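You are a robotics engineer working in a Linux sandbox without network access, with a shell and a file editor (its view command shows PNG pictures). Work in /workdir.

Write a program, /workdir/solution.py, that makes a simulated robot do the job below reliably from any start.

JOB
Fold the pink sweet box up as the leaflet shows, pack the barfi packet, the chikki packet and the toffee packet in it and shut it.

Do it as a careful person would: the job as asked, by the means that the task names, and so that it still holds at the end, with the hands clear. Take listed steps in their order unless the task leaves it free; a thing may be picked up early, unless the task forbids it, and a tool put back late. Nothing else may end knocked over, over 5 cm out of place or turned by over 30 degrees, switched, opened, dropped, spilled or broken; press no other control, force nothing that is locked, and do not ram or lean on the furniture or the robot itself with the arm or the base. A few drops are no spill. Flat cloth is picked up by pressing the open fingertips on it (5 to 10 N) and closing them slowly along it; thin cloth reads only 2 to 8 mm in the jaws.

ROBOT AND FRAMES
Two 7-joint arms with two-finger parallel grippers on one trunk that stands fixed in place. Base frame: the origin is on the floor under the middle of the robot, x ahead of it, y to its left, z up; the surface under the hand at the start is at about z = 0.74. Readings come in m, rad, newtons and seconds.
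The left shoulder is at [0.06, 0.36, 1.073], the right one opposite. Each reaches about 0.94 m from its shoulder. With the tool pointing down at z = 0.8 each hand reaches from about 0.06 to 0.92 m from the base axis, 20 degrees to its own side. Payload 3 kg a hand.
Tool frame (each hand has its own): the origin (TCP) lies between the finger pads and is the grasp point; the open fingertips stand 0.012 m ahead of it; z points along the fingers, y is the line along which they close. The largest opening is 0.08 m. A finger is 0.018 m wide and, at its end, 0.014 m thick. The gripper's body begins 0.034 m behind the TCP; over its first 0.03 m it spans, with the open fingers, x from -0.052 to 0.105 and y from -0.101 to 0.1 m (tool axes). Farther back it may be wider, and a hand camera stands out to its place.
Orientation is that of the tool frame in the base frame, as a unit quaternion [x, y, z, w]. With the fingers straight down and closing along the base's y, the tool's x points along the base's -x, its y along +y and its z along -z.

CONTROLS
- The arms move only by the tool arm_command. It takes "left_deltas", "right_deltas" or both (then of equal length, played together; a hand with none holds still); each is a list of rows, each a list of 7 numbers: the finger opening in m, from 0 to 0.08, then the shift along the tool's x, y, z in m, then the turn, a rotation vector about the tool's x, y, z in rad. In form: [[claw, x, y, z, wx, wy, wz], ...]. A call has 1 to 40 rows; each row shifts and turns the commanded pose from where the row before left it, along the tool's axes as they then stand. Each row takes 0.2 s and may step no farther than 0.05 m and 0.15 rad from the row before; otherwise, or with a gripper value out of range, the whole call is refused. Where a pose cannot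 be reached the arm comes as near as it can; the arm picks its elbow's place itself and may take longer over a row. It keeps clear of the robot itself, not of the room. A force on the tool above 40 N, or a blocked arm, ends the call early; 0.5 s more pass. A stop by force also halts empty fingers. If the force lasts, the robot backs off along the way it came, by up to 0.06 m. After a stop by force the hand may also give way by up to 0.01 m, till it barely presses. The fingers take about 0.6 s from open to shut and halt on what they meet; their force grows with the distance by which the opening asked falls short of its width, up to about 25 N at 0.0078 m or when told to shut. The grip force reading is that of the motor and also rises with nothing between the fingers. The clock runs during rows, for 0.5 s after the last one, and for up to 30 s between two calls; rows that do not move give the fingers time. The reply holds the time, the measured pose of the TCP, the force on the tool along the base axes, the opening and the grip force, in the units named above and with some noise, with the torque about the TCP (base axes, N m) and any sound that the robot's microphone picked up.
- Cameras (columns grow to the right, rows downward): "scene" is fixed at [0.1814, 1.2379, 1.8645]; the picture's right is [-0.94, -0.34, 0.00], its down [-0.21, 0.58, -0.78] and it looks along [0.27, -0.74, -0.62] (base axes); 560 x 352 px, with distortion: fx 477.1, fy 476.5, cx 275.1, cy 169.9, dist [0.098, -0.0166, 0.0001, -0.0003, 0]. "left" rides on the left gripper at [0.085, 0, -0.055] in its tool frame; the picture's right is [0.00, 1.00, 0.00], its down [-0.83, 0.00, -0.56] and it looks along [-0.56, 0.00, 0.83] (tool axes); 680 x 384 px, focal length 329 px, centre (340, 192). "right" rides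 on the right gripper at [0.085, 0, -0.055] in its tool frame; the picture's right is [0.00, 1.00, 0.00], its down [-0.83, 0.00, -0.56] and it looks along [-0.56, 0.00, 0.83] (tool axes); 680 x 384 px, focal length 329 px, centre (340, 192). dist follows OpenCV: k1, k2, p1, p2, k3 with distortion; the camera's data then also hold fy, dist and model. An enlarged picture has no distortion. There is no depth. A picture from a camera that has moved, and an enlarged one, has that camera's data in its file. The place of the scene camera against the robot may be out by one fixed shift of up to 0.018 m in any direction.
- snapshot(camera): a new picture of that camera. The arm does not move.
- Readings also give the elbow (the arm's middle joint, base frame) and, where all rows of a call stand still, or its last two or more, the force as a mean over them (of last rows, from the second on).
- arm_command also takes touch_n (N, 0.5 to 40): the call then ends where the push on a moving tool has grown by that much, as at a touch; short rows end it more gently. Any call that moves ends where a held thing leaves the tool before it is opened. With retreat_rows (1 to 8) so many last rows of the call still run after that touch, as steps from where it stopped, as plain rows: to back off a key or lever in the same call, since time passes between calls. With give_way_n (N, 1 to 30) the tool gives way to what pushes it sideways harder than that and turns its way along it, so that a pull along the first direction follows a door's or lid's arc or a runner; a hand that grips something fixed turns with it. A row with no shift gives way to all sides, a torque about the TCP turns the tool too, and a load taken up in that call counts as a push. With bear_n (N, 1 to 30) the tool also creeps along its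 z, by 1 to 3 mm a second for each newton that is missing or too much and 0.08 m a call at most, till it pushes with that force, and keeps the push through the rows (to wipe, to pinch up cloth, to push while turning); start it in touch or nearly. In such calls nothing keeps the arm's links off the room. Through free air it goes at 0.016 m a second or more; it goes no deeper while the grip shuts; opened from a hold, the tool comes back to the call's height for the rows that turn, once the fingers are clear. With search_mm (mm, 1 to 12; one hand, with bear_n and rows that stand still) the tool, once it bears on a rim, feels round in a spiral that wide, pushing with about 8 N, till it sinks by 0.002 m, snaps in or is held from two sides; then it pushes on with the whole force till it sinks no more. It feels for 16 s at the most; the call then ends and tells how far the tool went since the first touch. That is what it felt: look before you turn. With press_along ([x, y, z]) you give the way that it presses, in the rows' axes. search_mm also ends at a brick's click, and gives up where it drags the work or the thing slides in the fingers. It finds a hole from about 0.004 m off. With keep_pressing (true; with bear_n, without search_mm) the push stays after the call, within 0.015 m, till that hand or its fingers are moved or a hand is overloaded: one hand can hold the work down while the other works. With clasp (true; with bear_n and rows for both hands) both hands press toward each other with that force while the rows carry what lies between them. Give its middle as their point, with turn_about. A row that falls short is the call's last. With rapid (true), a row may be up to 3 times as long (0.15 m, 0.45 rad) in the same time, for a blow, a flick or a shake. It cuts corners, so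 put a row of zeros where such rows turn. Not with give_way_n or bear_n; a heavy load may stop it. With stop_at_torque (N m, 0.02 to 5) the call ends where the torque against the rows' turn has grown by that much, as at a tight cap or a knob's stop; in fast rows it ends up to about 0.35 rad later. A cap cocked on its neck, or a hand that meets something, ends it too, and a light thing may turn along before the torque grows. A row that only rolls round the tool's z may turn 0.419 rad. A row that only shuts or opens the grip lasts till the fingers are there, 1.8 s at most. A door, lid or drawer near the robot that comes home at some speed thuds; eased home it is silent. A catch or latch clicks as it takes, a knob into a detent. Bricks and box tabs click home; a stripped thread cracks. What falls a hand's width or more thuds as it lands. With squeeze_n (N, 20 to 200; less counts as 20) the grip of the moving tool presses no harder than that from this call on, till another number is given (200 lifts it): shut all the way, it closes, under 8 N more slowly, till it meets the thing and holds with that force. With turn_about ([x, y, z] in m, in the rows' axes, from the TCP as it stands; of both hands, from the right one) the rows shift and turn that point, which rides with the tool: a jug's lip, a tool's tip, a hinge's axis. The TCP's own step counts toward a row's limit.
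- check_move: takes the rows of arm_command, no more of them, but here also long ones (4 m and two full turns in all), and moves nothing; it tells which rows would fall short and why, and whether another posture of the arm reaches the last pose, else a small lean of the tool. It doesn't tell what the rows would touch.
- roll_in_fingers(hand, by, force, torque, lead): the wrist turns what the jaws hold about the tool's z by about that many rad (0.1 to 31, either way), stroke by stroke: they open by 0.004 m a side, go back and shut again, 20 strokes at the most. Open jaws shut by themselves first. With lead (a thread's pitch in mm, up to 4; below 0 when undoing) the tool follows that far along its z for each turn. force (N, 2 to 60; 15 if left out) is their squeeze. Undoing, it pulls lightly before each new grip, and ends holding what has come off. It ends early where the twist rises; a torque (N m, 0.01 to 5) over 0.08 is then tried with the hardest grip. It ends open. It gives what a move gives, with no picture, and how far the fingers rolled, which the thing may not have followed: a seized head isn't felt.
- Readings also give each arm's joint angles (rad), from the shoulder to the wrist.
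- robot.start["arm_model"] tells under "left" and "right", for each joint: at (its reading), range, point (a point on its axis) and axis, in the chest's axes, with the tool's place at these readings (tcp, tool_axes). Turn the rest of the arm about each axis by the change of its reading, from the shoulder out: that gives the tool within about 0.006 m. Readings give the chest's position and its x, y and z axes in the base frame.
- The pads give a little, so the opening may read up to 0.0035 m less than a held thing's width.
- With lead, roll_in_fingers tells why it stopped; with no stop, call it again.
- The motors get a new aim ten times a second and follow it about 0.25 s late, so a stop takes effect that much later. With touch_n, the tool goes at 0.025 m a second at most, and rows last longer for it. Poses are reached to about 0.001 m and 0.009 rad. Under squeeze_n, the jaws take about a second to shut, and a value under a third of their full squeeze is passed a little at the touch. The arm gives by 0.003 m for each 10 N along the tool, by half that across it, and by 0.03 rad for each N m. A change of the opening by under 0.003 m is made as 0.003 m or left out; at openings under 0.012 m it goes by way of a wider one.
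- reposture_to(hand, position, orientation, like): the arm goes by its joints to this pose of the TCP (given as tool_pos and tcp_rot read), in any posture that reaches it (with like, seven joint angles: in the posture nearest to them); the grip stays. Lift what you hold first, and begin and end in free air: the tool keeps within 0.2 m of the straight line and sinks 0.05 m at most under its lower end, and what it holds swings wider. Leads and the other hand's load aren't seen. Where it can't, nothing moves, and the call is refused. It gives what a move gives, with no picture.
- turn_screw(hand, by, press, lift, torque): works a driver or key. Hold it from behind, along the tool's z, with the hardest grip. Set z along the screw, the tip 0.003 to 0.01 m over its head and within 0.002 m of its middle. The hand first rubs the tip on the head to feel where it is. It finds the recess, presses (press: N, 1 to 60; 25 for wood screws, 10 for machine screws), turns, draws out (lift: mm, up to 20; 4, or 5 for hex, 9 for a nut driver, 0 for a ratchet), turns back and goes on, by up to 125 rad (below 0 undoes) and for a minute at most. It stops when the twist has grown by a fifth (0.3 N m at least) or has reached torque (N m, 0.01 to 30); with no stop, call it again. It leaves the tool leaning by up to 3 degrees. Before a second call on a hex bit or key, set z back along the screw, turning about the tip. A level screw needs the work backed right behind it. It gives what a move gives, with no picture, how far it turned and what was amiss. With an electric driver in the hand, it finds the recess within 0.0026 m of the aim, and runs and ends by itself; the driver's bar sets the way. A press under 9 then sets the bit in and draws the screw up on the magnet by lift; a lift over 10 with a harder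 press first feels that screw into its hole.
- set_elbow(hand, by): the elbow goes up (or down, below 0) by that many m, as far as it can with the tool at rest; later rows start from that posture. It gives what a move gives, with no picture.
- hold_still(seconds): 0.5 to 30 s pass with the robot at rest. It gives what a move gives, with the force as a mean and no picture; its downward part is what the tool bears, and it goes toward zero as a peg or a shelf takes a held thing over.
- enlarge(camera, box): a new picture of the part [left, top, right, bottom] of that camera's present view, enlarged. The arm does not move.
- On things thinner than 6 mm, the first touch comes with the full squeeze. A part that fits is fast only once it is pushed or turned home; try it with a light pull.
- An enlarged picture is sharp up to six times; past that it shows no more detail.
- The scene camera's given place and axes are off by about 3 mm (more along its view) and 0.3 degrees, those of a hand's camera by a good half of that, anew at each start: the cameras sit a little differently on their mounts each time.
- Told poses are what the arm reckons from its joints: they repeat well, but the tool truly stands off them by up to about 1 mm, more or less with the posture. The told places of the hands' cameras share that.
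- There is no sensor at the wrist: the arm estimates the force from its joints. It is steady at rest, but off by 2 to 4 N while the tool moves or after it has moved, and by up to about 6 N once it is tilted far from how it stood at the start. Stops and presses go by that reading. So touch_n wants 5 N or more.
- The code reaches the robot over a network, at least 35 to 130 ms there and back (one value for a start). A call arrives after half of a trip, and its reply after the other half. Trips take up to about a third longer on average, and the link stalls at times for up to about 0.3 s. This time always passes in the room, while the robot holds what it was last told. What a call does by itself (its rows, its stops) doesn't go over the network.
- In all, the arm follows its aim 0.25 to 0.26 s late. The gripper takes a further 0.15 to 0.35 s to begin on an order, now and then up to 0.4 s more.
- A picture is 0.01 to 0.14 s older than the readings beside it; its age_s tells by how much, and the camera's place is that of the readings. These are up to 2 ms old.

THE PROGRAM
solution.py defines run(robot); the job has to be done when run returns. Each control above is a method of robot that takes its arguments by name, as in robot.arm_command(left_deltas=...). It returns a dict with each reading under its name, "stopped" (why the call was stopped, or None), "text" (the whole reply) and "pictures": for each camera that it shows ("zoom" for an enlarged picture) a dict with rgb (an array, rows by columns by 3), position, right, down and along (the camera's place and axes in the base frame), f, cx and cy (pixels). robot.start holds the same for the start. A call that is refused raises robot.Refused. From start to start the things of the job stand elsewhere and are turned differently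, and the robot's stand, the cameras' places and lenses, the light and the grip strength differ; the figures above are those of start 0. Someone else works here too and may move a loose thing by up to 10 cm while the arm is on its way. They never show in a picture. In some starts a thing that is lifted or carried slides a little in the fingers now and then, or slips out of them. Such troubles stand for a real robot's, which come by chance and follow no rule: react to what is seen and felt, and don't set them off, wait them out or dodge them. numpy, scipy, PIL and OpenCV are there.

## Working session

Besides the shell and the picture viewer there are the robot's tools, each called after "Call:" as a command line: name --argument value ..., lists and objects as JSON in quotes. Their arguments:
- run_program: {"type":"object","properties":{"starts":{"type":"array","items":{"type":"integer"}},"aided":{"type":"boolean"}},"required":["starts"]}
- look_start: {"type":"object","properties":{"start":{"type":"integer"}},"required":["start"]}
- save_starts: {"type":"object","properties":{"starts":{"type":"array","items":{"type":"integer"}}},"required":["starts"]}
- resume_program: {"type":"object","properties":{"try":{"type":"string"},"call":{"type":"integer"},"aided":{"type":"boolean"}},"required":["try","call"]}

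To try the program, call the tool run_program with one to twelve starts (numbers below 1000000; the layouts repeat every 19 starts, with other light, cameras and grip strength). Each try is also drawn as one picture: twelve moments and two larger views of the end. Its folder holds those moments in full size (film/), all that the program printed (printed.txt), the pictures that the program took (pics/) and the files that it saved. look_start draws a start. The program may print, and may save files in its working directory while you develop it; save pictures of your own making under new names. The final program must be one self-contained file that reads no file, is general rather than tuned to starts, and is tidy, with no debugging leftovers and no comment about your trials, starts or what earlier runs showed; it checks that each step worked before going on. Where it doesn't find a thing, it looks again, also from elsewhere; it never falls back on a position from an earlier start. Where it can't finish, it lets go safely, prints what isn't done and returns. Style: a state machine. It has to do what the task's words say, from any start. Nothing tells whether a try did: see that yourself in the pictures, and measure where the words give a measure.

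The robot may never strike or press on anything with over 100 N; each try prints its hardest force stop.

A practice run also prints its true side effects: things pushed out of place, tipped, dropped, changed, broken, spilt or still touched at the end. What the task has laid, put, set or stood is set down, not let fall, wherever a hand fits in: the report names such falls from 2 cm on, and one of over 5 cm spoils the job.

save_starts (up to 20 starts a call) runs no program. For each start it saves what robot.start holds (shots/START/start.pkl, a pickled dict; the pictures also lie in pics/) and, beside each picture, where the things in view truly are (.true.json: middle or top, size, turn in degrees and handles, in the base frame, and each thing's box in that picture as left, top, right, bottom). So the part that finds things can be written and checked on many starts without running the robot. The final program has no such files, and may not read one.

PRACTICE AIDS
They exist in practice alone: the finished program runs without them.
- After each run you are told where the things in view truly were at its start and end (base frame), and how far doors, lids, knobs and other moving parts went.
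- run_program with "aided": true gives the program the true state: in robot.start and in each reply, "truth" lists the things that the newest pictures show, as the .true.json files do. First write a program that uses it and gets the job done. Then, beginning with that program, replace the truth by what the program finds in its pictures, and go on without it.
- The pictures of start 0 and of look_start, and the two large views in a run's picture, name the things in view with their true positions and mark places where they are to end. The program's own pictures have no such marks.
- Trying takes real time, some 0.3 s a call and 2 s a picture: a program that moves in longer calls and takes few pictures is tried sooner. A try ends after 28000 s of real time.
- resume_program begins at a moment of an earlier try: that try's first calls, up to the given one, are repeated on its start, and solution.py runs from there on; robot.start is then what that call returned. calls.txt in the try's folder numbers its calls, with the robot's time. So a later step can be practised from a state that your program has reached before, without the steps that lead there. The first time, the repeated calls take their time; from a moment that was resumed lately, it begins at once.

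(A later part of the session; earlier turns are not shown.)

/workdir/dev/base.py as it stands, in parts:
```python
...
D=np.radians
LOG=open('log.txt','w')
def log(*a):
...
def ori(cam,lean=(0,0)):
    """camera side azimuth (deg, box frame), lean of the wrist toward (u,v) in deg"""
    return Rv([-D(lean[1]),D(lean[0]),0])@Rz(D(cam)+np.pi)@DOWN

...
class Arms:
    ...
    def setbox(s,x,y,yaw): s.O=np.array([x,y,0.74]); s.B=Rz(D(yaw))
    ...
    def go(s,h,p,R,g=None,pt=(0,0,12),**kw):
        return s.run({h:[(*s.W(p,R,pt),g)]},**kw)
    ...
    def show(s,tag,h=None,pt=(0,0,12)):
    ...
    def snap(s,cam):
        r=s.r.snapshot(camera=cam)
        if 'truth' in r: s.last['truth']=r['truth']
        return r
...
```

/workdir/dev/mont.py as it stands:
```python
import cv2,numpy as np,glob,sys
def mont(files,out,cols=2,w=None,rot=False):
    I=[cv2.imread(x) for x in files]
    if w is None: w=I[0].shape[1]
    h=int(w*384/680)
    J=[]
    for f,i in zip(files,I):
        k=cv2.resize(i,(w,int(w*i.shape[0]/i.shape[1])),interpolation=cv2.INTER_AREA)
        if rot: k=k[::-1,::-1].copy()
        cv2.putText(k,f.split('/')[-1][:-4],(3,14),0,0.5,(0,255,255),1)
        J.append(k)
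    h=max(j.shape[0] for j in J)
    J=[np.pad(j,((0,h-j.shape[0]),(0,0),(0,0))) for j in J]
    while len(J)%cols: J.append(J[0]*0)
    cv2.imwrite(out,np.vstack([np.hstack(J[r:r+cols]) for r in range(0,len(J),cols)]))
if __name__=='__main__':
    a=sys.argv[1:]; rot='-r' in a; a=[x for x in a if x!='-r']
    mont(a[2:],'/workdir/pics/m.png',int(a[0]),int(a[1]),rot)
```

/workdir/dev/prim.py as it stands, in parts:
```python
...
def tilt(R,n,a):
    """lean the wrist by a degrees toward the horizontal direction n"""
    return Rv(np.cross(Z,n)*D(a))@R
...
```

```bash
cd /workdir; d=$(ls -d runs/*|tail -1); grep -v 'stopped in row' $d/log.txt | cut -c1-200; ls $d/pics | grep png
```

```text
frame 0.5691 0.1417 -11.28 11
 grip t=50.1 r [-54.9 -62.1  45.7] F[-0.7 -0.2  0.4] g3.0 e[0 0 0] F=90.1 lfe=-1.0 rfe=-1.0 box[ 0 -1  2] -11 0
hold t=51.8 r [-55.1 -62.   45.6] F[-0.7  0.4 10.9] g3.0 e[0 0 0] F=89.8 lfe=-1.0 rfe=-1.0 box[ 0 -1  2] -11 0
 swept t=57.3 l [-49.7  81.1  35.9] F[ 0.4  1.7 -0.5] g60.0 e[0 0 0] F=89.7 lfe=119.2 rfe=-1.0 box[ 0 -2  2] -12 0
 shut t=59.5 l [-44.9  66.8  36.5] F[-0.4  2.1 -0.6] g23.2 e[0 0 0] F=89.8 lfe=147.4 rfe=-1.0 box[-1 -1  2] -11 0
 dwell t=67.1 l [-44.7  66.6  36.5] F[-0.2  1.6 -0.5] g23.2 e[0 0 0] F=89.8 lfe=147.5 rfe=-1.0 box[-1 -1  2] -11 0
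 open t=70.8 l [-26.3 120.8  36.5] F[1.1 0.3 0.9] g70.5 e[0 0 0] F=89.7 lfe=87.3 rfe=-1.0 box[ 0 -1  2] -12 0
 off t=72.2 l [-25.8 121.8  99.2] F[-0.2  0.8 -0.3] g70.5 e[0 0 0] F=89.7 lfe=87.3 rfe=-1.0 box[ 0 -1  2] -12 0
 t=72.2 r [-55.2 -61.9  45.5] F[-0.6 -0.5 11.4] g3.0 e[0 0 0] F=89.7 lfe=87.3 rfe=-1.0 box[ 0 -1  2] -12 0
 in t=80.3 l [2.000e-01 2.389e+02 1.100e+00] F[0.3 8.6 1.9] g64.5 e[0 0 0] F=89.8 lfe=87.3 rfe=-1.0 box[ 0 -1  2] -11 0
 up t=84.0 l [-1.000e-01  2.059e+02  6.910e+01] F[2.4 3.6 2.8] g65.0 e[0 0 0] F=89.9 lfe=87.3 li=15.7 lo=3.6 lt=38.5 rfe=-1.0 box[-1 -2  2] -12 0
 rel t=85.8 l [  0.3 235.4  73.2] F[0.3 1.2 0.6] g65.5 e[0 0 0] F=89.8 lfe=87.3 li=1.4 lt=13.4 rfe=-1.0 box[-1 -2  2] -11 0
 t=85.8 r [-55.3 -62.6  45.4] F[-0.7 -1.7 10.9] g3.0 e[0 0 0] F=89.8 lfe=87.3 li=1.4 lt=13.4 rfe=-1.0 box[-1 -2  2] -11 0
 in t=89.8 l [ -0.3 243.3   1.4] F[0.8 1.  1.3] g65.5 e[0 0 0] F=89.8 lfe=87.3 li=1.4 lt=13.4 rfe=-1.0 box[-1 -2  2] -11 0
 up t=91.7 l [  0.3 231.5  29.8] F[1.4 1.6 0.5] g65.3 e[0 0 0] F=89.8 lfe=87.3 li=5.2 lo=1.9 lt=20.4 rfe=-1.0 box[-1 -2  2] -11 0
 roll t=92.9 l [ -3.4 267.5  44.8] F[1.4 2.  0.2] g65.3 e[0 0 0] F=89.9 lfe=87.3 li=8.0 lo=6.7 lt=25.8 rfe=-1.0 box[-1 -2  2] -11 0
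 roll t=94.0 l [ -3.5 252.2  59.5] F[ 0.4  0.8 -2. ] g65.5 e[0 0 0] F=89.9 lfe=87.3 li=10.1 lo=13.4 lt=29.9 rfe=-1.0 box[-1 -2  2] -11 0
 roll t=95.4 l [ -3.6 229.8  72.7] F[-0.7  3.6 -0.4] g65.3 e[0 0 0] F=89.9 lfe=87.3 li=12.6 lo=20.8 lt=35.3 rfe=-1.0 box[-1 -2  2] -11 0
 roll t=96.8 l [ -3.9 199.4  81. ] F[-1.4  4.  -0.6] g65.3 e[0 0 0] F=89.9 lfe=87.3 li=14.8 lo=28.2 lt=45.6 rfe=-1.0 box[-1 -2  2] -11 0
 roll t=98.3 l [ -3.8 163.5  82.6] F[-0.3  2.9 -1. ] g65.3 e[0 0 0] F=89.8 lfe=87.3 li=14.5 lo=37.1 lt=58.3 rfe=-1.0 box[-1 -2  1] -11 0
 roll t=99.9 l [ -4.1 130.9  75.8] F[-1.   1.2 -0.1] g65.5 e[0 0 0] F=89.9 lfe=87.3 li=13.4 lo=46.1 lt=71.3 rfe=-1.0 box[-1 -2  2] -11 0
 roll t=101.3 l [ -3.5 102.4  65.9] F[-2.3  3.4 -0.8] g65.5 e[0 0 0] F=89.8 lfe=87.3 li=13.0 lo=57.5 lt=84.2 rfe=-1.0 box[-1 -2  1] -11 0
 roll t=102.2 l [-3.5 87.4 68.5] F[-1.6  3.9 -0.2] g65.8 e[0 0 0] F=89.8 lfe=87.9 li=11.2 lo=68.9 lt=79.1 rfe=-1.0 box[-1 -2  1] -11 0
 roll t=103.2 l [-4.  74.7 70.4] F[-0.8  2.7 -0.6] g65.8 e[0 0 0] F=89.8 lfe=89.1 li=8.4 lo=84.9 lt=65.6 rfe=-1.0 box[-1 -2  2] -11 0
 roll t=104.2 l [-3.7 74.  64.7] F[-0.8  0.9  0.6] g57.8 e[0 0 0] F=89.8 lfe=89.3 li=9.3 lo=87.6 lt=75.1 rfe=-1.0 box[-1 -2  1] -11 0
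 roll t=105.6 l [-3.8 74.3 58.1] F[0.4 1.6 1.3] g51.0 e[0 0 0] F=89.8 lfe=89.2 li=11.6 lo=86.6 lt=89.4 rfe=-1.0 box[-1 -2  1] -11 0
 roll t=106.6 l [-3.3 76.3 51.5] F[0.1 2.4 1.7] g44.2 e[0 0 0] F=89.9 lfe=89.4 li=18.1 lo=88.4 lt=98.6 rfe=-1.0 box[-1 -2  1] -11 0
 roll t=108.0 l [-3.1 79.1 45.7] F[ 0.2 -0.3  2.3] g34.0 e[0 0 0] F=89.9 lfe=89.4 li=39.1 lo=88.7 lt=98.2 rfe=-1.0 box[-1 -2  1] -11 0
 roll t=109.0 l [-3.5 83.  39. ] F[-0.1  0.5  2.8] g28.5 e[0 0 0] F=89.9 lfe=89.4 li=56.1 lo=89.1 lt=98.3 rfe=-1.0 box[-1 -1  1] -11 0
 shut22 t=111.9 l [-4.5 87.4 38.3] F[-1.3 -6.7  1.2] g24.0 e[0 0 0] F=89.8 li=63.9 lo=89.2 lt=98.1 rfe=-1.0 box[-1  0  2] -11 0
 shut16 t=114.6 l [-4.2 87.  38.4] F[-1.3 -6.5  0.2] g20.0 e[-1  0  0] F=89.8 li=66.8 lo=89.2 lt=95.9 rfe=-1.0 box[-1  1  2] -11 0
 shut12 t=117.3 l [-4.  87.2 38.7] F[ 0.5 -3.5  3. ] g19.0 e[-1  0  0] F=89.7 li=71.2 lo=89.2 lt=92.7 rfe=-1.0 box[-1  1  2] -11 0
 shut0 t=119.6 l [-3.8 87.3 38.7] F[ 0.5 -3.2  3. ] g18.7 e[-1  0  0] F=89.7 li=72.1 lo=89.2 lt=92.1 rfe=-1.0 box[-1  1  2] -11 0
 open t=122.9 l [-4.  87.1 38.4] F[ 0.8 -1.3  1.8] g30.5 e[-1  0  0] F=89.6 li=67.2 lo=88.9 lt=89.4 rfe=-1.0 box[-1  1  1] -11 0
030_scene.png
048_scene.png
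057_scene.png
079_scene.png
080_right.png
090_right.png
094_right.png
```

```bash
cd /workdir; d=runs/019_start0/pics; python dev/mont.py 2 680 $d/080_right.png $d/090_right.png $d/094_right.png $d/079_scene.png
```

```text
(no output)
```

View /workdir/pics/m.png

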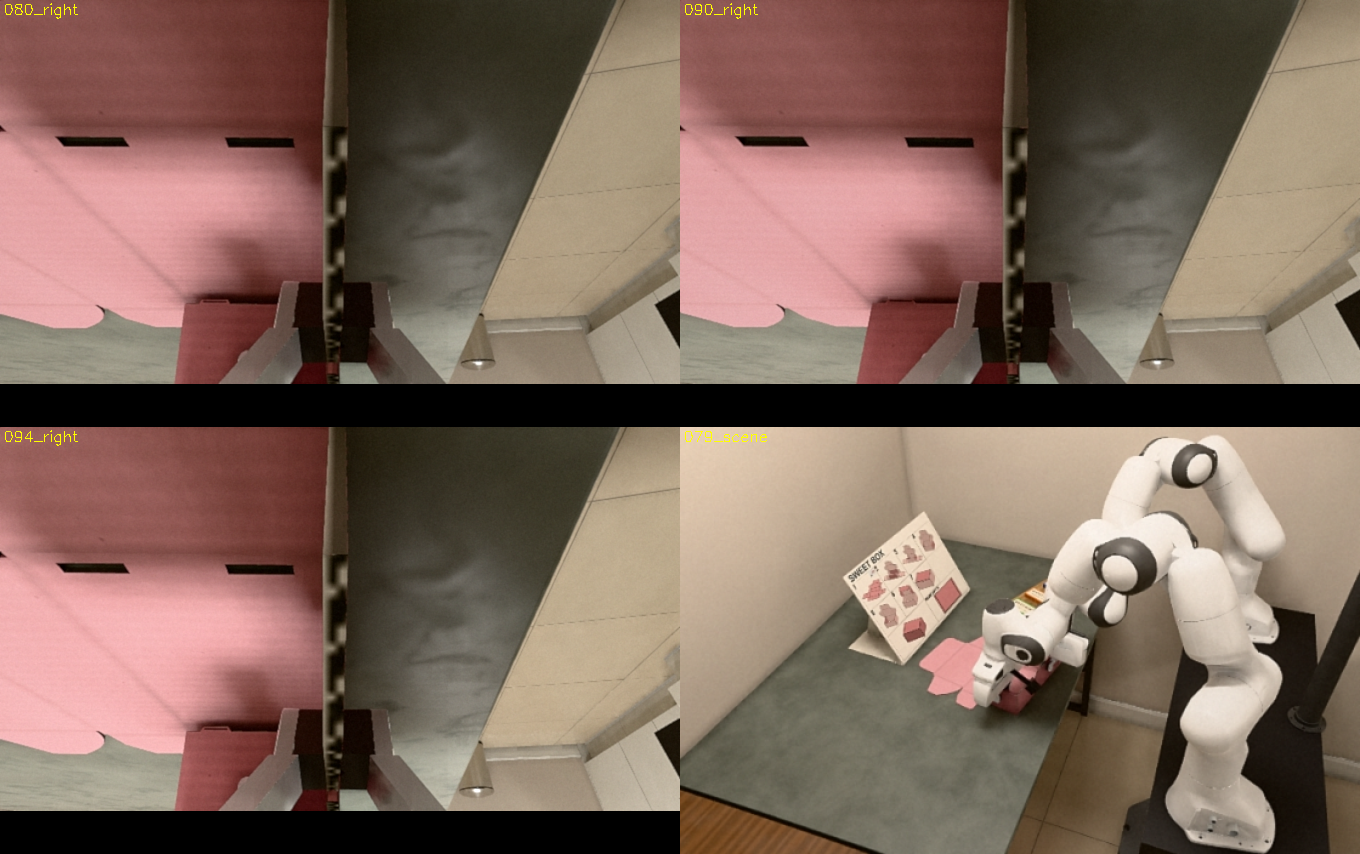

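```bash
cd /workdir; grep -E ' 10[89]\.' runs/019_start0/calls.txt; cat > dev/p1.py <<'EOF'
def run(robot):
    A=Arms(robot); A.setbox(0.5691,0.1417,-11.28); A.grip['left']=0.028; A.grip['right']=0
    n=np.array([0,1,0.])
    def trail_at(v,z,lam,g,gc=None):
        R=tilt(ori(180),n,lam); y=R[:,1]
        return np.array([-4,v,z])-y*g/2,R,(g if gc is None else gc)/1000
    A.go('left',*trail_at(95,38,0,34),step=0.003)
    A.go('left',*trail_at(95,27.5,0,34),step=0.003); A.show(' low','left')
    for g in (24,20,16,12,8):
        A.go('left',*trail_at(94,27.5,0,g),step=0.003); A.last=robot.hold_still(seconds=0.5); A.show(f' shut{g}','left')
    A.go('left',*trail_at(94,27.5,0,10,0),step=0.003); A.show(f' shut','left')
    A.snap('right')
    for lam in (4,8,12,6,0):
        A.go('left',*trail_at(94,28+lam*1.0,lam,10,0),step=0.003); A.show(f' lam{lam}','left')
    A.go('left',*trail_at(100,32,0,30));A.last=robot.hold_still(seconds=1); A.show(' open','left')
    A.snap('right')
EOF
cat dev/base.py dev/prim.py dev/p1.py > solution.py; sed -i 's/^LOG=open/np.set_printoptions(suppress=True)\nLOG=open/' dev/base.py;  cat dev/base.py dev/prim.py dev/p1.py > solution.py
```

```text
60 108.0 s arm_command
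61 109.0 s arm_command
62 109.1 s snapshot
63 109.1 s snapshot
```

```bash
cd /workdir; ls; ls dev runs; cat dev/base.py; cat dev/prim.py; echo ------; cat dev/p1.py
```

```text
dev
pics
runs
shots
solution.py
start0
dev:
base.py
geo.py
lay.py
mont.py
p1.py
prim.py
sim.py

runs:
002_start0
003_start0
004_start0
005_start0
006_start0
007_start0
008_start0
009_start0
010_start0
011_start0
012_start0
013_start0
014_start0
015_start0
016_start0
017_start0
018_start0
019_start0
import numpy as np, cv2, json, pickle
from scipy.spatial.transform import Rotation as Rot

def Rq(q): return Rot.from_quat(q).as_matrix()
def Rz(a): return Rot.from_rotvec([0,0,a]).as_matrix()
def Rv(v): return Rot.from_rotvec(v).as_matrix()
DOWN=np.diag([-1.,1.,-1.])
D=np.radians
np.set_printoptions(suppress=True)
LOG=open('log.txt','w')
def log(*a):
    print(*a,file=LOG); LOG.flush()
def unit(v):
    v=np.array(v,float); return v/np.linalg.norm(v)
def ori(cam,lean=(0,0)):
    """camera side azimuth (deg, box frame), lean of the wrist toward (u,v) in deg"""
    return Rv([-D(lean[1]),D(lean[0]),0])@Rz(D(cam)+np.pi)@DOWN

SHORT={'front wall':'F','back wall':'B','lid':'L','tuck flap':'T','left front ear':'lfe','left back ear':'lbe','right front ear':'rfe','right back ear':'rbe',
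'left outer wall':'lo','left wall top':'lt','left inner wall':'li','right outer wall':'ro','right wall top':'rt','right inner wall':'ri','left lid wing':'lw','right lid wing':'rw'}
class Arms:
    def __init__(s,robot):
        s.r=robot; s.last=robot.start
        s.cmd={}; s.grip={}
        s.O=np.array([0,0,0.74]); s.B=np.eye(3)
        for h in ('left','right'):
            s.cmd[h]=s.pose(h); s.grip[h]=float(np.clip(s.last[h+'_gripper_width'],0,0.08))
    def pose(s,h):
        return np.array(s.last[h+'_tool_pos']),Rq(s.last[h+'_tcp_rot'])
    def setbox(s,x,y,yaw): s.O=np.array([x,y,0.74]); s.B=Rz(D(yaw))
    def W(s,p,R,pt=(0,0,12)):
        R=s.B@R
        return s.O+s.B@np.array(p)/1000-R@np.array(pt)/1000,R
    def where(s,h,pt=(0,0,12),cmd=False):
        p,R=s.cmd[h] if cmd else s.pose(h)
        return s.B.T@(p+R@np.array(pt)/1000-s.O)*1000
    def run(s,paths,step=0.04,ang=0.13,**kw):
        """paths: hand -> list of (p,R,g) world; equal length"""
        rows={h:[] for h in paths}; cur={h:s.cmd[h] for h in paths}; gs=dict(s.grip)
        for i in range(len(next(iter(paths.values())))):
            n=1
            for h in paths:
                p,R,g=paths[h][i]; p0,R0=cur[h]
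                n=max(n,int(np.ceil(np.linalg.norm(p-p0)/step-1e-6)),int(np.ceil(Rot.from_matrix(R0.T@R).magnitude()/ang)))
            for h in paths:
                p,R,g=paths[h][i]; p0,R0=cur[h]
                if g is not None: gs[h]=g
                rv=Rot.from_matrix(R0.T@R).as_rotvec();Rc=R0
                for k in range(n):
                    rows[h].append([float(x) for x in (gs[h],*(Rc.T@((p-p0)/n)),*(rv/n))]); Rc=Rc@Rv(rv/n)
                cur[h]=(p,R)
        N=len(next(iter(rows.values())))
        for k in range(0,N,40):
            s.last=s.r.arm_command(**{h+'_deltas':rows[h][k:k+40] for h in rows},**kw)
            for ln in s.last['text'].split('\n'):
                if not ln.startswith(('t:','left_','right_','chest','left joints','right joints','stops so far')): log('  >>',ln[:330])
            if s.last['stopped']: break
        s.grip=gs
        for h in paths: s.cmd[h]=cur[h] if not (s.last['stopped'] or 'bear_n' in kw or 'out of reach' in s.last['text']) else s.pose(h)
        return s.last
    def go(s,h,p,R,g=None,pt=(0,0,12),**kw):
        return s.run({h:[(*s.W(p,R,pt),g)]},**kw)
    def path(s,h,pts,g=None,pt=(0,0,12),**kw):
        return s.run({h:[(*s.W(p,R,pt),g) for p,R in pts]},**kw)
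    def angles(s):
        return {SHORT[t['name'][15:]]:t['now'] for t in s.last.get('truth',[]) if 'now' in t}
    def show(s,tag,h=None,pt=(0,0,12)):
        o=f"{tag} t={s.last['t']:.1f}"
        for k in ([h] if h else []):
            o+=f" {k[0]} {np.round(s.where(k,pt),1)} F{np.round(s.B.T@np.array(s.last[k+'_force']),1)} g{s.last[k+'_gripper_width']*1000:.1f} e{np.round(np.degrees(s.B.T@Rot.from_matrix(s.pose(k)[1]@s.cmd[k][1].T).as_rotvec())).astype(int)}"
        o+=' '+' '.join(f'{k}={v:.1f}' for k,v in sorted(s.angles().items()) if abs(v)>0.4)
        for t in s.last.get('truth',[]):
            if t['name']=='pink sweet box': o+=f" box{np.round(s.B.T@(np.array(t['centre'])-s.O)*1000).astype(int)} {t['yaw']+90:.0f} {t['tilt']}"
        for k in s.last:
            if 'sound' in k or 'heard' in k: o+=f' {k}:{s.last[k]}'
        log(o)
    def snap(s,cam):
        r=s.r.snapshot(camera=cam)
        if 'truth' in r: s.last['truth']=r['truth']
        return r
    def zoom(s,cam,p,half=0.2,c=None):
        c=c or s.r.start['pictures'][cam]
        d=s.O+s.B@np.array(p)/1000-c['position'];z=d@c['along']
        x,y=c['f']*(d@c['right'])/z+c['cx'],c['f']*(d@c['down'])/z+c['cy']
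        w=c['f']*half/z;h=w*0.63
        r=s.r.enlarge(camera=cam,box=[max(0,x-w),max(0,y-h),min(559,x+w),min(351,y+h)])
        if 'truth' in r: s.last['truth']=r['truth']
        return r
def true_frame(A):
    T={t['name'][15:]:t for t in A.last['truth'] if t['name'].startswith('pink')}
    M={'':(0,0),'back wall':(54,0),'front wall':(-54,0),'left outer wall':(0,93.3),'right outer wall':(0,-93.3)}
    ang=A.angles()
    flat=lambda *k: all(abs(ang.get(x,9))<3 for x in k)
    if flat('B'): M.update({'lid':(125,0),'left back ear':(90,90),'right back ear':(90,-90)})
    if flat('B','L'): M.update({'tuck flap':(229.7,0),'left lid wing':(175.8,82.2),'right lid wing':(175.8,-82.2)})
    if flat('F'): M.update({'left front ear':(-90,90),'right front ear':(-90,-90)})
    if flat('lo'): M.update({'left wall top':(0,164.2),'left inner wall':(0,171.1)})
    if flat('ro'): M.update({'right wall top':(0,-164.2),'right inner wall':(0,-171.1)})
    a=np.array([complex(*M[k])/1000 for k in M if k in T]);b=np.array([complex(*T[k].get('pivot',T[k]['centre'])[:2]) for k in M if k in T])
    r=((b-b.mean())*np.conj(a-a.mean())).sum();r/=abs(r);o=b.mean()-r*a.mean()
    A.setbox(o.real,o.imag,np.degrees(np.angle(r)))
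    log('frame',round(o.real,4),round(o.imag,4),round(np.degrees(np.angle(r)),2),len(a))
Z=np.array([0,0,1.])
HAND={1:'left',-1:'right'}
def sync(A,h): A.cmd[h]=A.pose(h)
def rise(A,h,z,g=None):
    """straight up so that the fingertips are at z"""
    p,R=A.cmd[h]; A.run({h:[(p+Z*max(0.02,z-A.where(h)[2])/1000,R,g)]},step=0.02); sync(A,h)
def press(A,h,N,d=-Z,rows=8,**kw):
    R=A.B.T@A.cmd[h][1]
    A.run({h:[(*A.cmd[h],None)]*rows},bear_n=N,press_along=[float(x) for x in R.T@d],**kw)
def force(A,h): return A.B.T@np.array(A.last[h+'_force'])
def nudge(A,h,d,g=None,step=0.003,**kw):
    p,R=A.cmd[h]; A.run({h:[(p+A.B@np.array(d,float)/1000,R,g)]},step=step,**kw)
def bear(A,h,F,n=3):
    for k in range(n):
        e=force(A,h)-np.array(F,float)
        if k and np.abs(e).max()<2: break
        nudge(A,h,e/np.array([3.5,3.5,2.5])+(np.array([-0.2,0,0])*-e[2]/2.5))
def hold(A,h,p,R,N=25,g=0.08,pt=(0,0,12),top=60,pre=(0,0)):
    p=np.array(p,float)
    A.path(h,[(p+Z*top,R),(p+Z*5,R)],g,pt=pt,step=0.03)
    nudge(A,h,(0,0,-15),touch_n=5); sync(A,h)
    bear(A,h,(*pre,N)); A.show('hold',h,pt)
def tilt(R,n,a):
    """lean the wrist by a degrees toward the horizontal direction n"""
    return Rv(np.cross(Z,n)*D(a))@R
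def lead(R,n,g):
    """leading bottom edge of the finger that faces -n"""
    return (0,np.sign(-n@R[:,1])*(g*500+13.5),12)
def arc(P,n,a,r,w=0): return np.array([*P,1.4])+n*(r*np.cos(D(a))+w*np.sin(D(a)))+Z*(r*np.sin(D(a))-w*np.cos(D(a)))
def edge_lift(A,h,P,n,r,R0,N=10,g=0.08,top=45,key=None,step=0.004,lam=8,dl=0.2,z0=0.6):
    n=np.array([*n,0.]); pt=lead(R0,n,g); R=tilt(R0,-n,lam)
    p=np.array([*P,z0])+n*(r+5)
    A.path(h,[(p+Z*70,R),(p+Z*8,R)],g,pt=pt,step=0.03); A.go(h,p,R,pt=pt,step=0.003)
    press(A,h,N,-n,rows=7); A.show(' in',h,pt)
    q=A.where(h,pt); off=q-arc(P,n,0,r)
    R=A.B.T@A.cmd[h][1]
    A.path(h,[(arc(P,n,a,r)+off,tilt(R0,-n,lam+dl*a)) for a in np.arange(4,top+1,4)],pt=pt,step=0.05,bear_n=N,press_along=[float(x) for x in R.T@-n])
    A.show(' up',h,pt)
    A.go(h,A.where(h,pt)+n*30+Z*5,R0,pt=pt,step=0.01); sync(A,h); A.show(' rel',h,pt)
def fold(A,h,P,n,r,R0,a0,a1,g=0.08,dwell=7,rr=None,N=None):
    n=np.array([*n,0.]); pt=lead(R0,n,g); rr=rr or r-11
    zs=max(2.5,min(r*np.sin(D(a0))-10,8))
    p0=np.array([*P,zs])+n*(r*np.cos(D(a0))+8)
    A.path(h,[(p0+Z*40,R0),(p0,R0)],g,pt=pt,step=0.02)
    W=[]
    for a in np.r_[np.arange(a0,a1,6),a1]:
        w=arc(P,n,a,rr,1.4)
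        if a<90:
            k=np.clip((a-a0)/40,0,1); e=arc(P,n,a,r,1.4)
            zz=e[2]-(r*np.sin(D(a0))-zs)
            w=np.array([*(e[:2]-n[:2]*1),min(zz,w[2]) if a>45 else zz])
        W.append((w,R0))
    A.path(h,W,pt=pt,step=0.008); A.show(' over',h,pt)
    A.last=A.r.hold_still(seconds=dwell); A.show(' dwell',h,pt)
    A.path(h,[(arc(P,n,a,rr+k,1.4),R0) for a,k in ((a1-15,0),(a1-35,3),(a1-50,8))]+[(arc(P,n,80,r+25),R0)],pt=pt,step=0.01); A.show(' back',h,pt)

def front_ear(A,s,top=148,z=36,g=60):
    h=HAND[s]; R=ori(90*s); c=np.array([-54,90*s,0.])
    def pose(a,g,r=39):
        """centre of the hand when the rear finger bears on the ear at angle a"""
        e=c+np.array([np.sin(D(a)),s*np.cos(D(a)),0])*r; nrm=np.array([-np.cos(D(a)),s*np.sin(D(a)),0])
        f=e+nrm*1.4+np.array([6.75*np.clip(nrm[0]*4,-1,1),9*np.clip(nrm[1]*4,-1,1),0])
        return np.array([f[0]-6.75-g/2,f[1],z]),R,g/1000
    p0=pose(0,g)[0]-[12,0,0]
    A.path(h,[(p0+Z*60,R),(p0,R)],g/1000,step=0.03)
    W=[pose(a,g) for a in range(0,121,10)]
    A.run({h:[(*A.W(p,R),gg) for p,R,gg in W]},step=0.008); A.show(' swept',h)
    gap=2.8+39*np.sin(D(top)); p=np.array([-55.4+gap/2,s*(90+39*np.cos(D(top))+9),z])
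    A.go(h,p,R,gap/1000,step=0.002); A.show(' shut',h)
    A.last=A.r.hold_still(seconds=7); A.show(' dwell',h)
    A.go(h,(-60+35,s*80,z),R,0.07,step=0.003)
    A.go(h,(-60+35,s*120,z),R,0.07,step=0.008); A.show(' open',h)
    rise(A,h,100); A.show(' off',h)

def grip_front(A,s,N=12,v=62,lean=18,z=46):
    """the hand of side s takes the front wall near its own end"""
    h=HAND[s]; R=ori(90*s,(0,lean*s)); p=np.array([-55,v*s,z])
    A.path(h,[(p+Z*70,R),(p,R)],0.045,step=0.03)
    A.go(h,p,R,0.0); A.show(' grip',h)
    if N: bear(A,h,(0,0,N)); A.show('hold',h)
def drop_front(A,s):
    h=HAND[s]; bear(A,h,(0,0,0),n=1); nudge(A,h,(0,0,0),g=0.03); rise(A,h,130)
def side_path(s,u=-4):
    """(pose of the hand's centre at the fingertips, R, g)"""
    n=np.array([0,s,0.]); W=[]
    def lead_at(v,z,lam,g):
        R=tilt(ori(180),n,lam); y=R[:,1]*s
        return np.array([u,v*s,z])+y*(g/2+13.5),R,g/1000
    def trail_at(v,z,lam,g):
        R=tilt(ori(180),n,lam); y=R[:,1]*s
        return np.array([u,v*s,z])-y*g/2,R,g/1000
    up=[lead_at(*a,65) for a in ((222,52,10),(208,73,17),(188,92,25),(160,106,33),(128,112,40),(98,108,45))]
    over=[trail_at(*a) for a in ((125,43,45,65),(110,45,45,65),(97,47,45,65),(97,47,36,58),(97,46,27,51),(97,44,18,44),(97,42,9,36),(97,38,0,28))]
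    return up,over
------
def run(robot):
    A=Arms(robot); A.setbox(0.5691,0.1417,-11.28); A.grip['left']=0.028; A.grip['right']=0
    n=np.array([0,1,0.])
    def trail_at(v,z,lam,g,gc=None):
        R=tilt(ori(180),n,lam); y=R[:,1]
        return np.array([-4,v,z])-y*g/2,R,(g if gc is None else gc)/1000
    A.go('left',*trail_at(95,38,0,34),step=0.003)
    A.go('left',*trail_at(95,27.5,0,34),step=0.003); A.show(' low','left')
    for g in (24,20,16,12,8):
        A.go('left',*trail_at(94,27.5,0,g),step=0.003); A.last=robot.hold_still(seconds=0.5); A.show(f' shut{g}','left')
    A.go('left',*trail_at(94,27.5,0,10,0),step=0.003); A.show(f' shut','left')
    A.snap('right')
    for lam in (4,8,12,6,0):
        A.go('left',*trail_at(94,28+lam*1.0,lam,10,0),step=0.003); A.show(f' lam{lam}','left')
    A.go('left',*trail_at(100,32,0,30));A.last=robot.hold_still(seconds=1); A.show(' open','left')
    A.snap('right')
```

Call:
resume_program --try "019_start0" --call 61 --aided true

```text
start 0: the program ran to its end; ended at 132 s after 22 calls; force stops 0; side effects: sweet box front is still touched; picture: runs/020_start0/film.png
truly, at the start (base frame, m): pink sweet box middle [0.569, 0.142, 0.741], turned -101.0 degrees; barfi packet middle [0.665, -0.184, 0.758], turned 156.0 degrees; pink sweet box inside top [0.573, 0.141, 0.743], turned -101.0 degrees; chikki packet middle [0.631, -0.262, 0.758], turned 156.0 degrees; toffee packet middle [0.596, -0.34, 0.758], turned 156.0 degrees; pink sweet box back wall middle [0.657, 0.125, 0.741], turned to -0.0 degrees (shut 90.0, open 0.0); pink sweet box left back ear middle [0.677, 0.237, 0.741], turned to 0.0 degrees (shut 90.0, open 0.0); pink sweet box left outer wall middle [0.593, 0.269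, 0.741], turned to -0.0 degrees (shut 90.0, open 0.0); pink sweet box lid middle [0.744, 0.109, 0.741], turned to -0.0 degrees (shut 90.0, open 0.0); pink sweet box left lid wing middle [0.763, 0.215, 0.741], turned to 0.0 degrees (shut 90.0, open 0.0); pink sweet box left wall top middle [0.6, 0.307, 0.741], turned to 0.0 degrees (shut 90.0, open 0.0); pink sweet box front wall middle [0.481, 0.158, 0.741], turned to 0.0 degrees (shut 90.0, open 0.0); pink sweet box right back ear middle [0.635, 0.014, 0.741], turned to 0.0 degrees (shut 90.0, open 0.0); pink sweet box left front ear middle [0.504, 0.27, 0.741], turned to -0.0 degrees (shut 90.0, open 0.0); pink sweet box left inner wall middle [0.607, 0.344, 0.741], turned to 0.0 degrees (shut 90.0, open 0.0); pink sweet box right outer wall middle [0.545, 0.015, 0.741], turned to -0.0 degrees (shut 90.0, open 0.0)
truly, at the end (base frame, m): pink sweet box middle [0.569, 0.141, 0.741], turned -101.0 degrees; barfi packet middle [0.665, -0.184, 0.758], turned 156.0 degrees; pink sweet box inside top [0.573, 0.14, 0.743], turned -101.0 degrees; chikki packet middle [0.631, -0.262, 0.758], turned 156.0 degrees; pink sweet box left inner wall middle [0.586, 0.225, 0.779], turned to 99.0 degrees (shut 90.0, open 0.0); pink sweet box left outer wall middle [0.587, 0.232, 0.777], turned to 89.7 degrees (shut 90.0, open 0.0); pink sweet box left front ear middle [0.557, 0.235, 0.776], turned to 89.5 degrees (shut 90.0, open 0.0); pink sweet box right front ear middle [0.493, 0.04, 0.776], turned to -1.0 degrees (shut 90.0, open 0.0); pink sweet box front wall middle [0.515, 0.151, 0.777], turned to 89.6 degrees (shut 90.0, open 0.0); pink sweet box right outer wall middle [0.543, 0.014, 0.742], turned to 0.6 degrees (shut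 90.0, open 0.0); pink sweet box left back ear middle [0.677, 0.235, 0.742], turned to 0.0 degrees (shut 90.0, open 0.0); pink sweet box right wall top middle [0.536, -0.024, 0.742], turned to -0.0 degrees (shut 90.0, open 0.0); pink sweet box back wall middle [0.657, 0.123, 0.741], turned to -0.0 degrees (shut 90.0, open 0.0); pink sweet box right back ear middle [0.633, 0.012, 0.742], turned to 0.9 degrees (shut 90.0, open 0.0); pink sweet box right inner wall middle [0.528, -0.061, 0.743], turned to -0.0 degrees (shut 90.0, open 0.0); pink sweet box left lid wing middle [0.763, 0.212, 0.742], turned to 0.0 degrees (shut 90.0, open 0.0)
truly, parts that move: pink sweet box back wall turns from 90 (shut) to 0 (open) degrees: -0 at the start, -0.4 to 0.1 on the way, -0 at the end; pink sweet box left back ear turns from 90 (shut) to 0 (open) degrees: 0 at the start, 0 to 0 on the way, 0 at the end; pink sweet box left outer wall turns from 90 (shut) to 0 (open) degrees: -0 at the start, -0 to 90.2 on the way, 89.7 at the end; pink sweet box lid turns from 90 (shut) to 0 (open) degrees: -0 at the start, -0 to -0 on the way, 0 at the end; pink sweet box left lid wing turns from 90 (shut) to 0 (open) degrees: 0 at the start, 0 to 0 on the way, 0 at the end; pink sweet box left wall top turns from 90 (shut) to 0 (open) degrees: 0 at the start, 0 to 98.6 on the way, 80.4 at the end; pink sweet box front wall turns from 90 (shut) to 0 (open) degrees: 0 at the start, 0 to 90.1 on the way, 89.6 at the end; pink sweet box right back ear turns from 90 (shut) to 0 (open) degrees: 0 at the start, 0 to 0.9 on the way, 0.9 at the end
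```

```bash
cd /workdir; d=$(ls -d runs/*|tail -1); echo $d; grep -v 'stopped in row' $d/log.txt; ls $d $d/pics
```

```text
runs/020_start0
 low t=111.3 l [-4.1 78.3 27.7] F[-1.   0.7  4.4] g33.8 e[0 0 0] F=89.9 lfe=89.4 li=54.9 lo=89.0 lt=97.9 rfe=-1.0 box[-1 -1  1] -11 0
 shut24 t=113.3 l [-3.9 81.7 27.6] F[-1.3 -1.4  4. ] g25.0 e[0 0 0] F=89.9 lfe=89.5 li=62.6 lo=89.9 lt=98.5 rfe=-1.0 box[-1 -1  1] -11 0
 shut20 t=115.7 l [-3.8 82.9 27.7] F[-0.5 -2.7  3.9] g23.5 e[0 0 0] F=89.8 lfe=89.4 li=65.9 lo=89.2 lt=96.6 rfe=-1.0 box[-1 -1  1] -11 0
 shut16 t=118.1 l [-4.4 84.3 28.3] F[-0.5 -2.1  6.5] g21.0 e[-1  0  0] F=89.7 lfe=89.4 li=76.7 lo=89.1 lt=88.7 rfe=-1.0 box[-1 -1  1] -11 0
 shut12 t=120.4 l [-4.3 85.1 28.4] F[-1.2 -5.8  5.8] g20.0 e[-1  0  0] F=89.7 lfe=89.4 li=80.6 lo=89.1 lt=85.9 rfe=-1.0 box[-1 -1  1] -11 0
 shut8 t=122.2 l [-4.  85.7 28.5] F[-2.5 -8.9  6.5] g19.5 e[0 0 0] F=89.7 lfe=89.4 li=82.3 lo=89.1 lt=84.8 rfe=-1.0 box[-1  0  1] -11 0
 shut t=123.0 l [-4.  85.7 28.5] F[-1.5 -6.6  6.1] g19.5 e[0 0 0] F=89.7 lfe=89.4 li=82.6 lo=89.1 lt=84.6 rfe=-1.0 box[-1  0  1] -11 0
 lam4 t=125.0 l [-4.4 89.7 30.6] F[ 0.7  0.4 -2.3] g10.5 e[1 0 0] F=89.9 lfe=89.5 li=109.0 lo=89.9 lt=69.4 rfe=-1.0 box[0 0 2] -11 0
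 lam8 t=126.0 l [-4.1 89.1 33.7] F[-0.7 -0.4 -5.9] g11.0 e[1 0 0] F=89.6 lfe=89.5 li=108.4 lo=89.9 lt=71.7 rbe=0.5 rfe=-1.0 ro=1.0 box[0 0 3] -11 1
 lam12 t=126.9 l [-3.5 88.6 38.1] F[-0.7 -0.6 -8.1] g12.7 e[1 0 0] F=89.7 lfe=89.7 li=116.9 lo=90.2 lt=62.9 rbe=0.7 rfe=-1.0 ro=2.0 box[1 1 5] -11 2
 lam6 t=128.1 l [-3.9 89.7 33.6] F[ 0.8 -1.1 -1.3] g10.5 e[1 0 0] F=89.6 lfe=89.5 li=106.6 lo=89.8 lt=73.6 rbe=0.9 rfe=-1.0 ro=0.9 box[0 1 3] -11 1
  >> heard: click, click
 lam0 t=129.3 l [-3.8 90.3 30.2] F[-1.9  2.2  6.3] g9.5 e[0 0 0] F=89.6 lfe=89.5 li=100.0 lo=90.0 lt=80.4 rbe=0.9 rfe=-1.0 ro=0.7 box[0 0 2] -11 0 heard:click, click
 open t=132.1 l [-4.1 85.1 30.4] F[ 1.6  1.2 -0.2] g30.5 e[0 0 0] F=89.6 lfe=89.5 li=99.0 lo=89.7 lt=80.4 rbe=0.9 rfe=-1.0 ro=0.6 box[ 0 -1  1] -11 0
runs/020_start0:
calls.txt
film
film.png
log.txt
pics
printed.txt
solution.py

runs/020_start0/pics:
096_right.json
096_right.png
105_right.json
105_right.png
```

```bash
cd /workdir; python dev/mont.py 2 680 runs/020_start0/pics/096_right.png runs/020_start0/pics/105_right.png; cat runs/020_start0/printed.txt | head; cat runs/020_start0/calls.txt | tail -24
```

```text
60 108.0 s arm_command
61 109.0 s arm_command
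62 110.0 s arm_command
63 111.3 s arm_command
64 112.3 s arm_command
65 113.3 s hold_still
66 114.6 s arm_command
67 115.7 s hold_still
68 117.0 s arm_command
69 118.1 s hold_still
70 119.4 s arm_command
71 120.4 s hold_still
72 121.2 s arm_command
73 122.2 s hold_still
74 123.0 s arm_command
75 123.1 s snapshot
76 125.0 s arm_command
77 126.0 s arm_command
78 126.9 s arm_command
79 128.1 s arm_command
80 129.3 s arm_command
81 130.5 s arm_command
82 132.1 s hold_still
83 132.2 s snapshot
```

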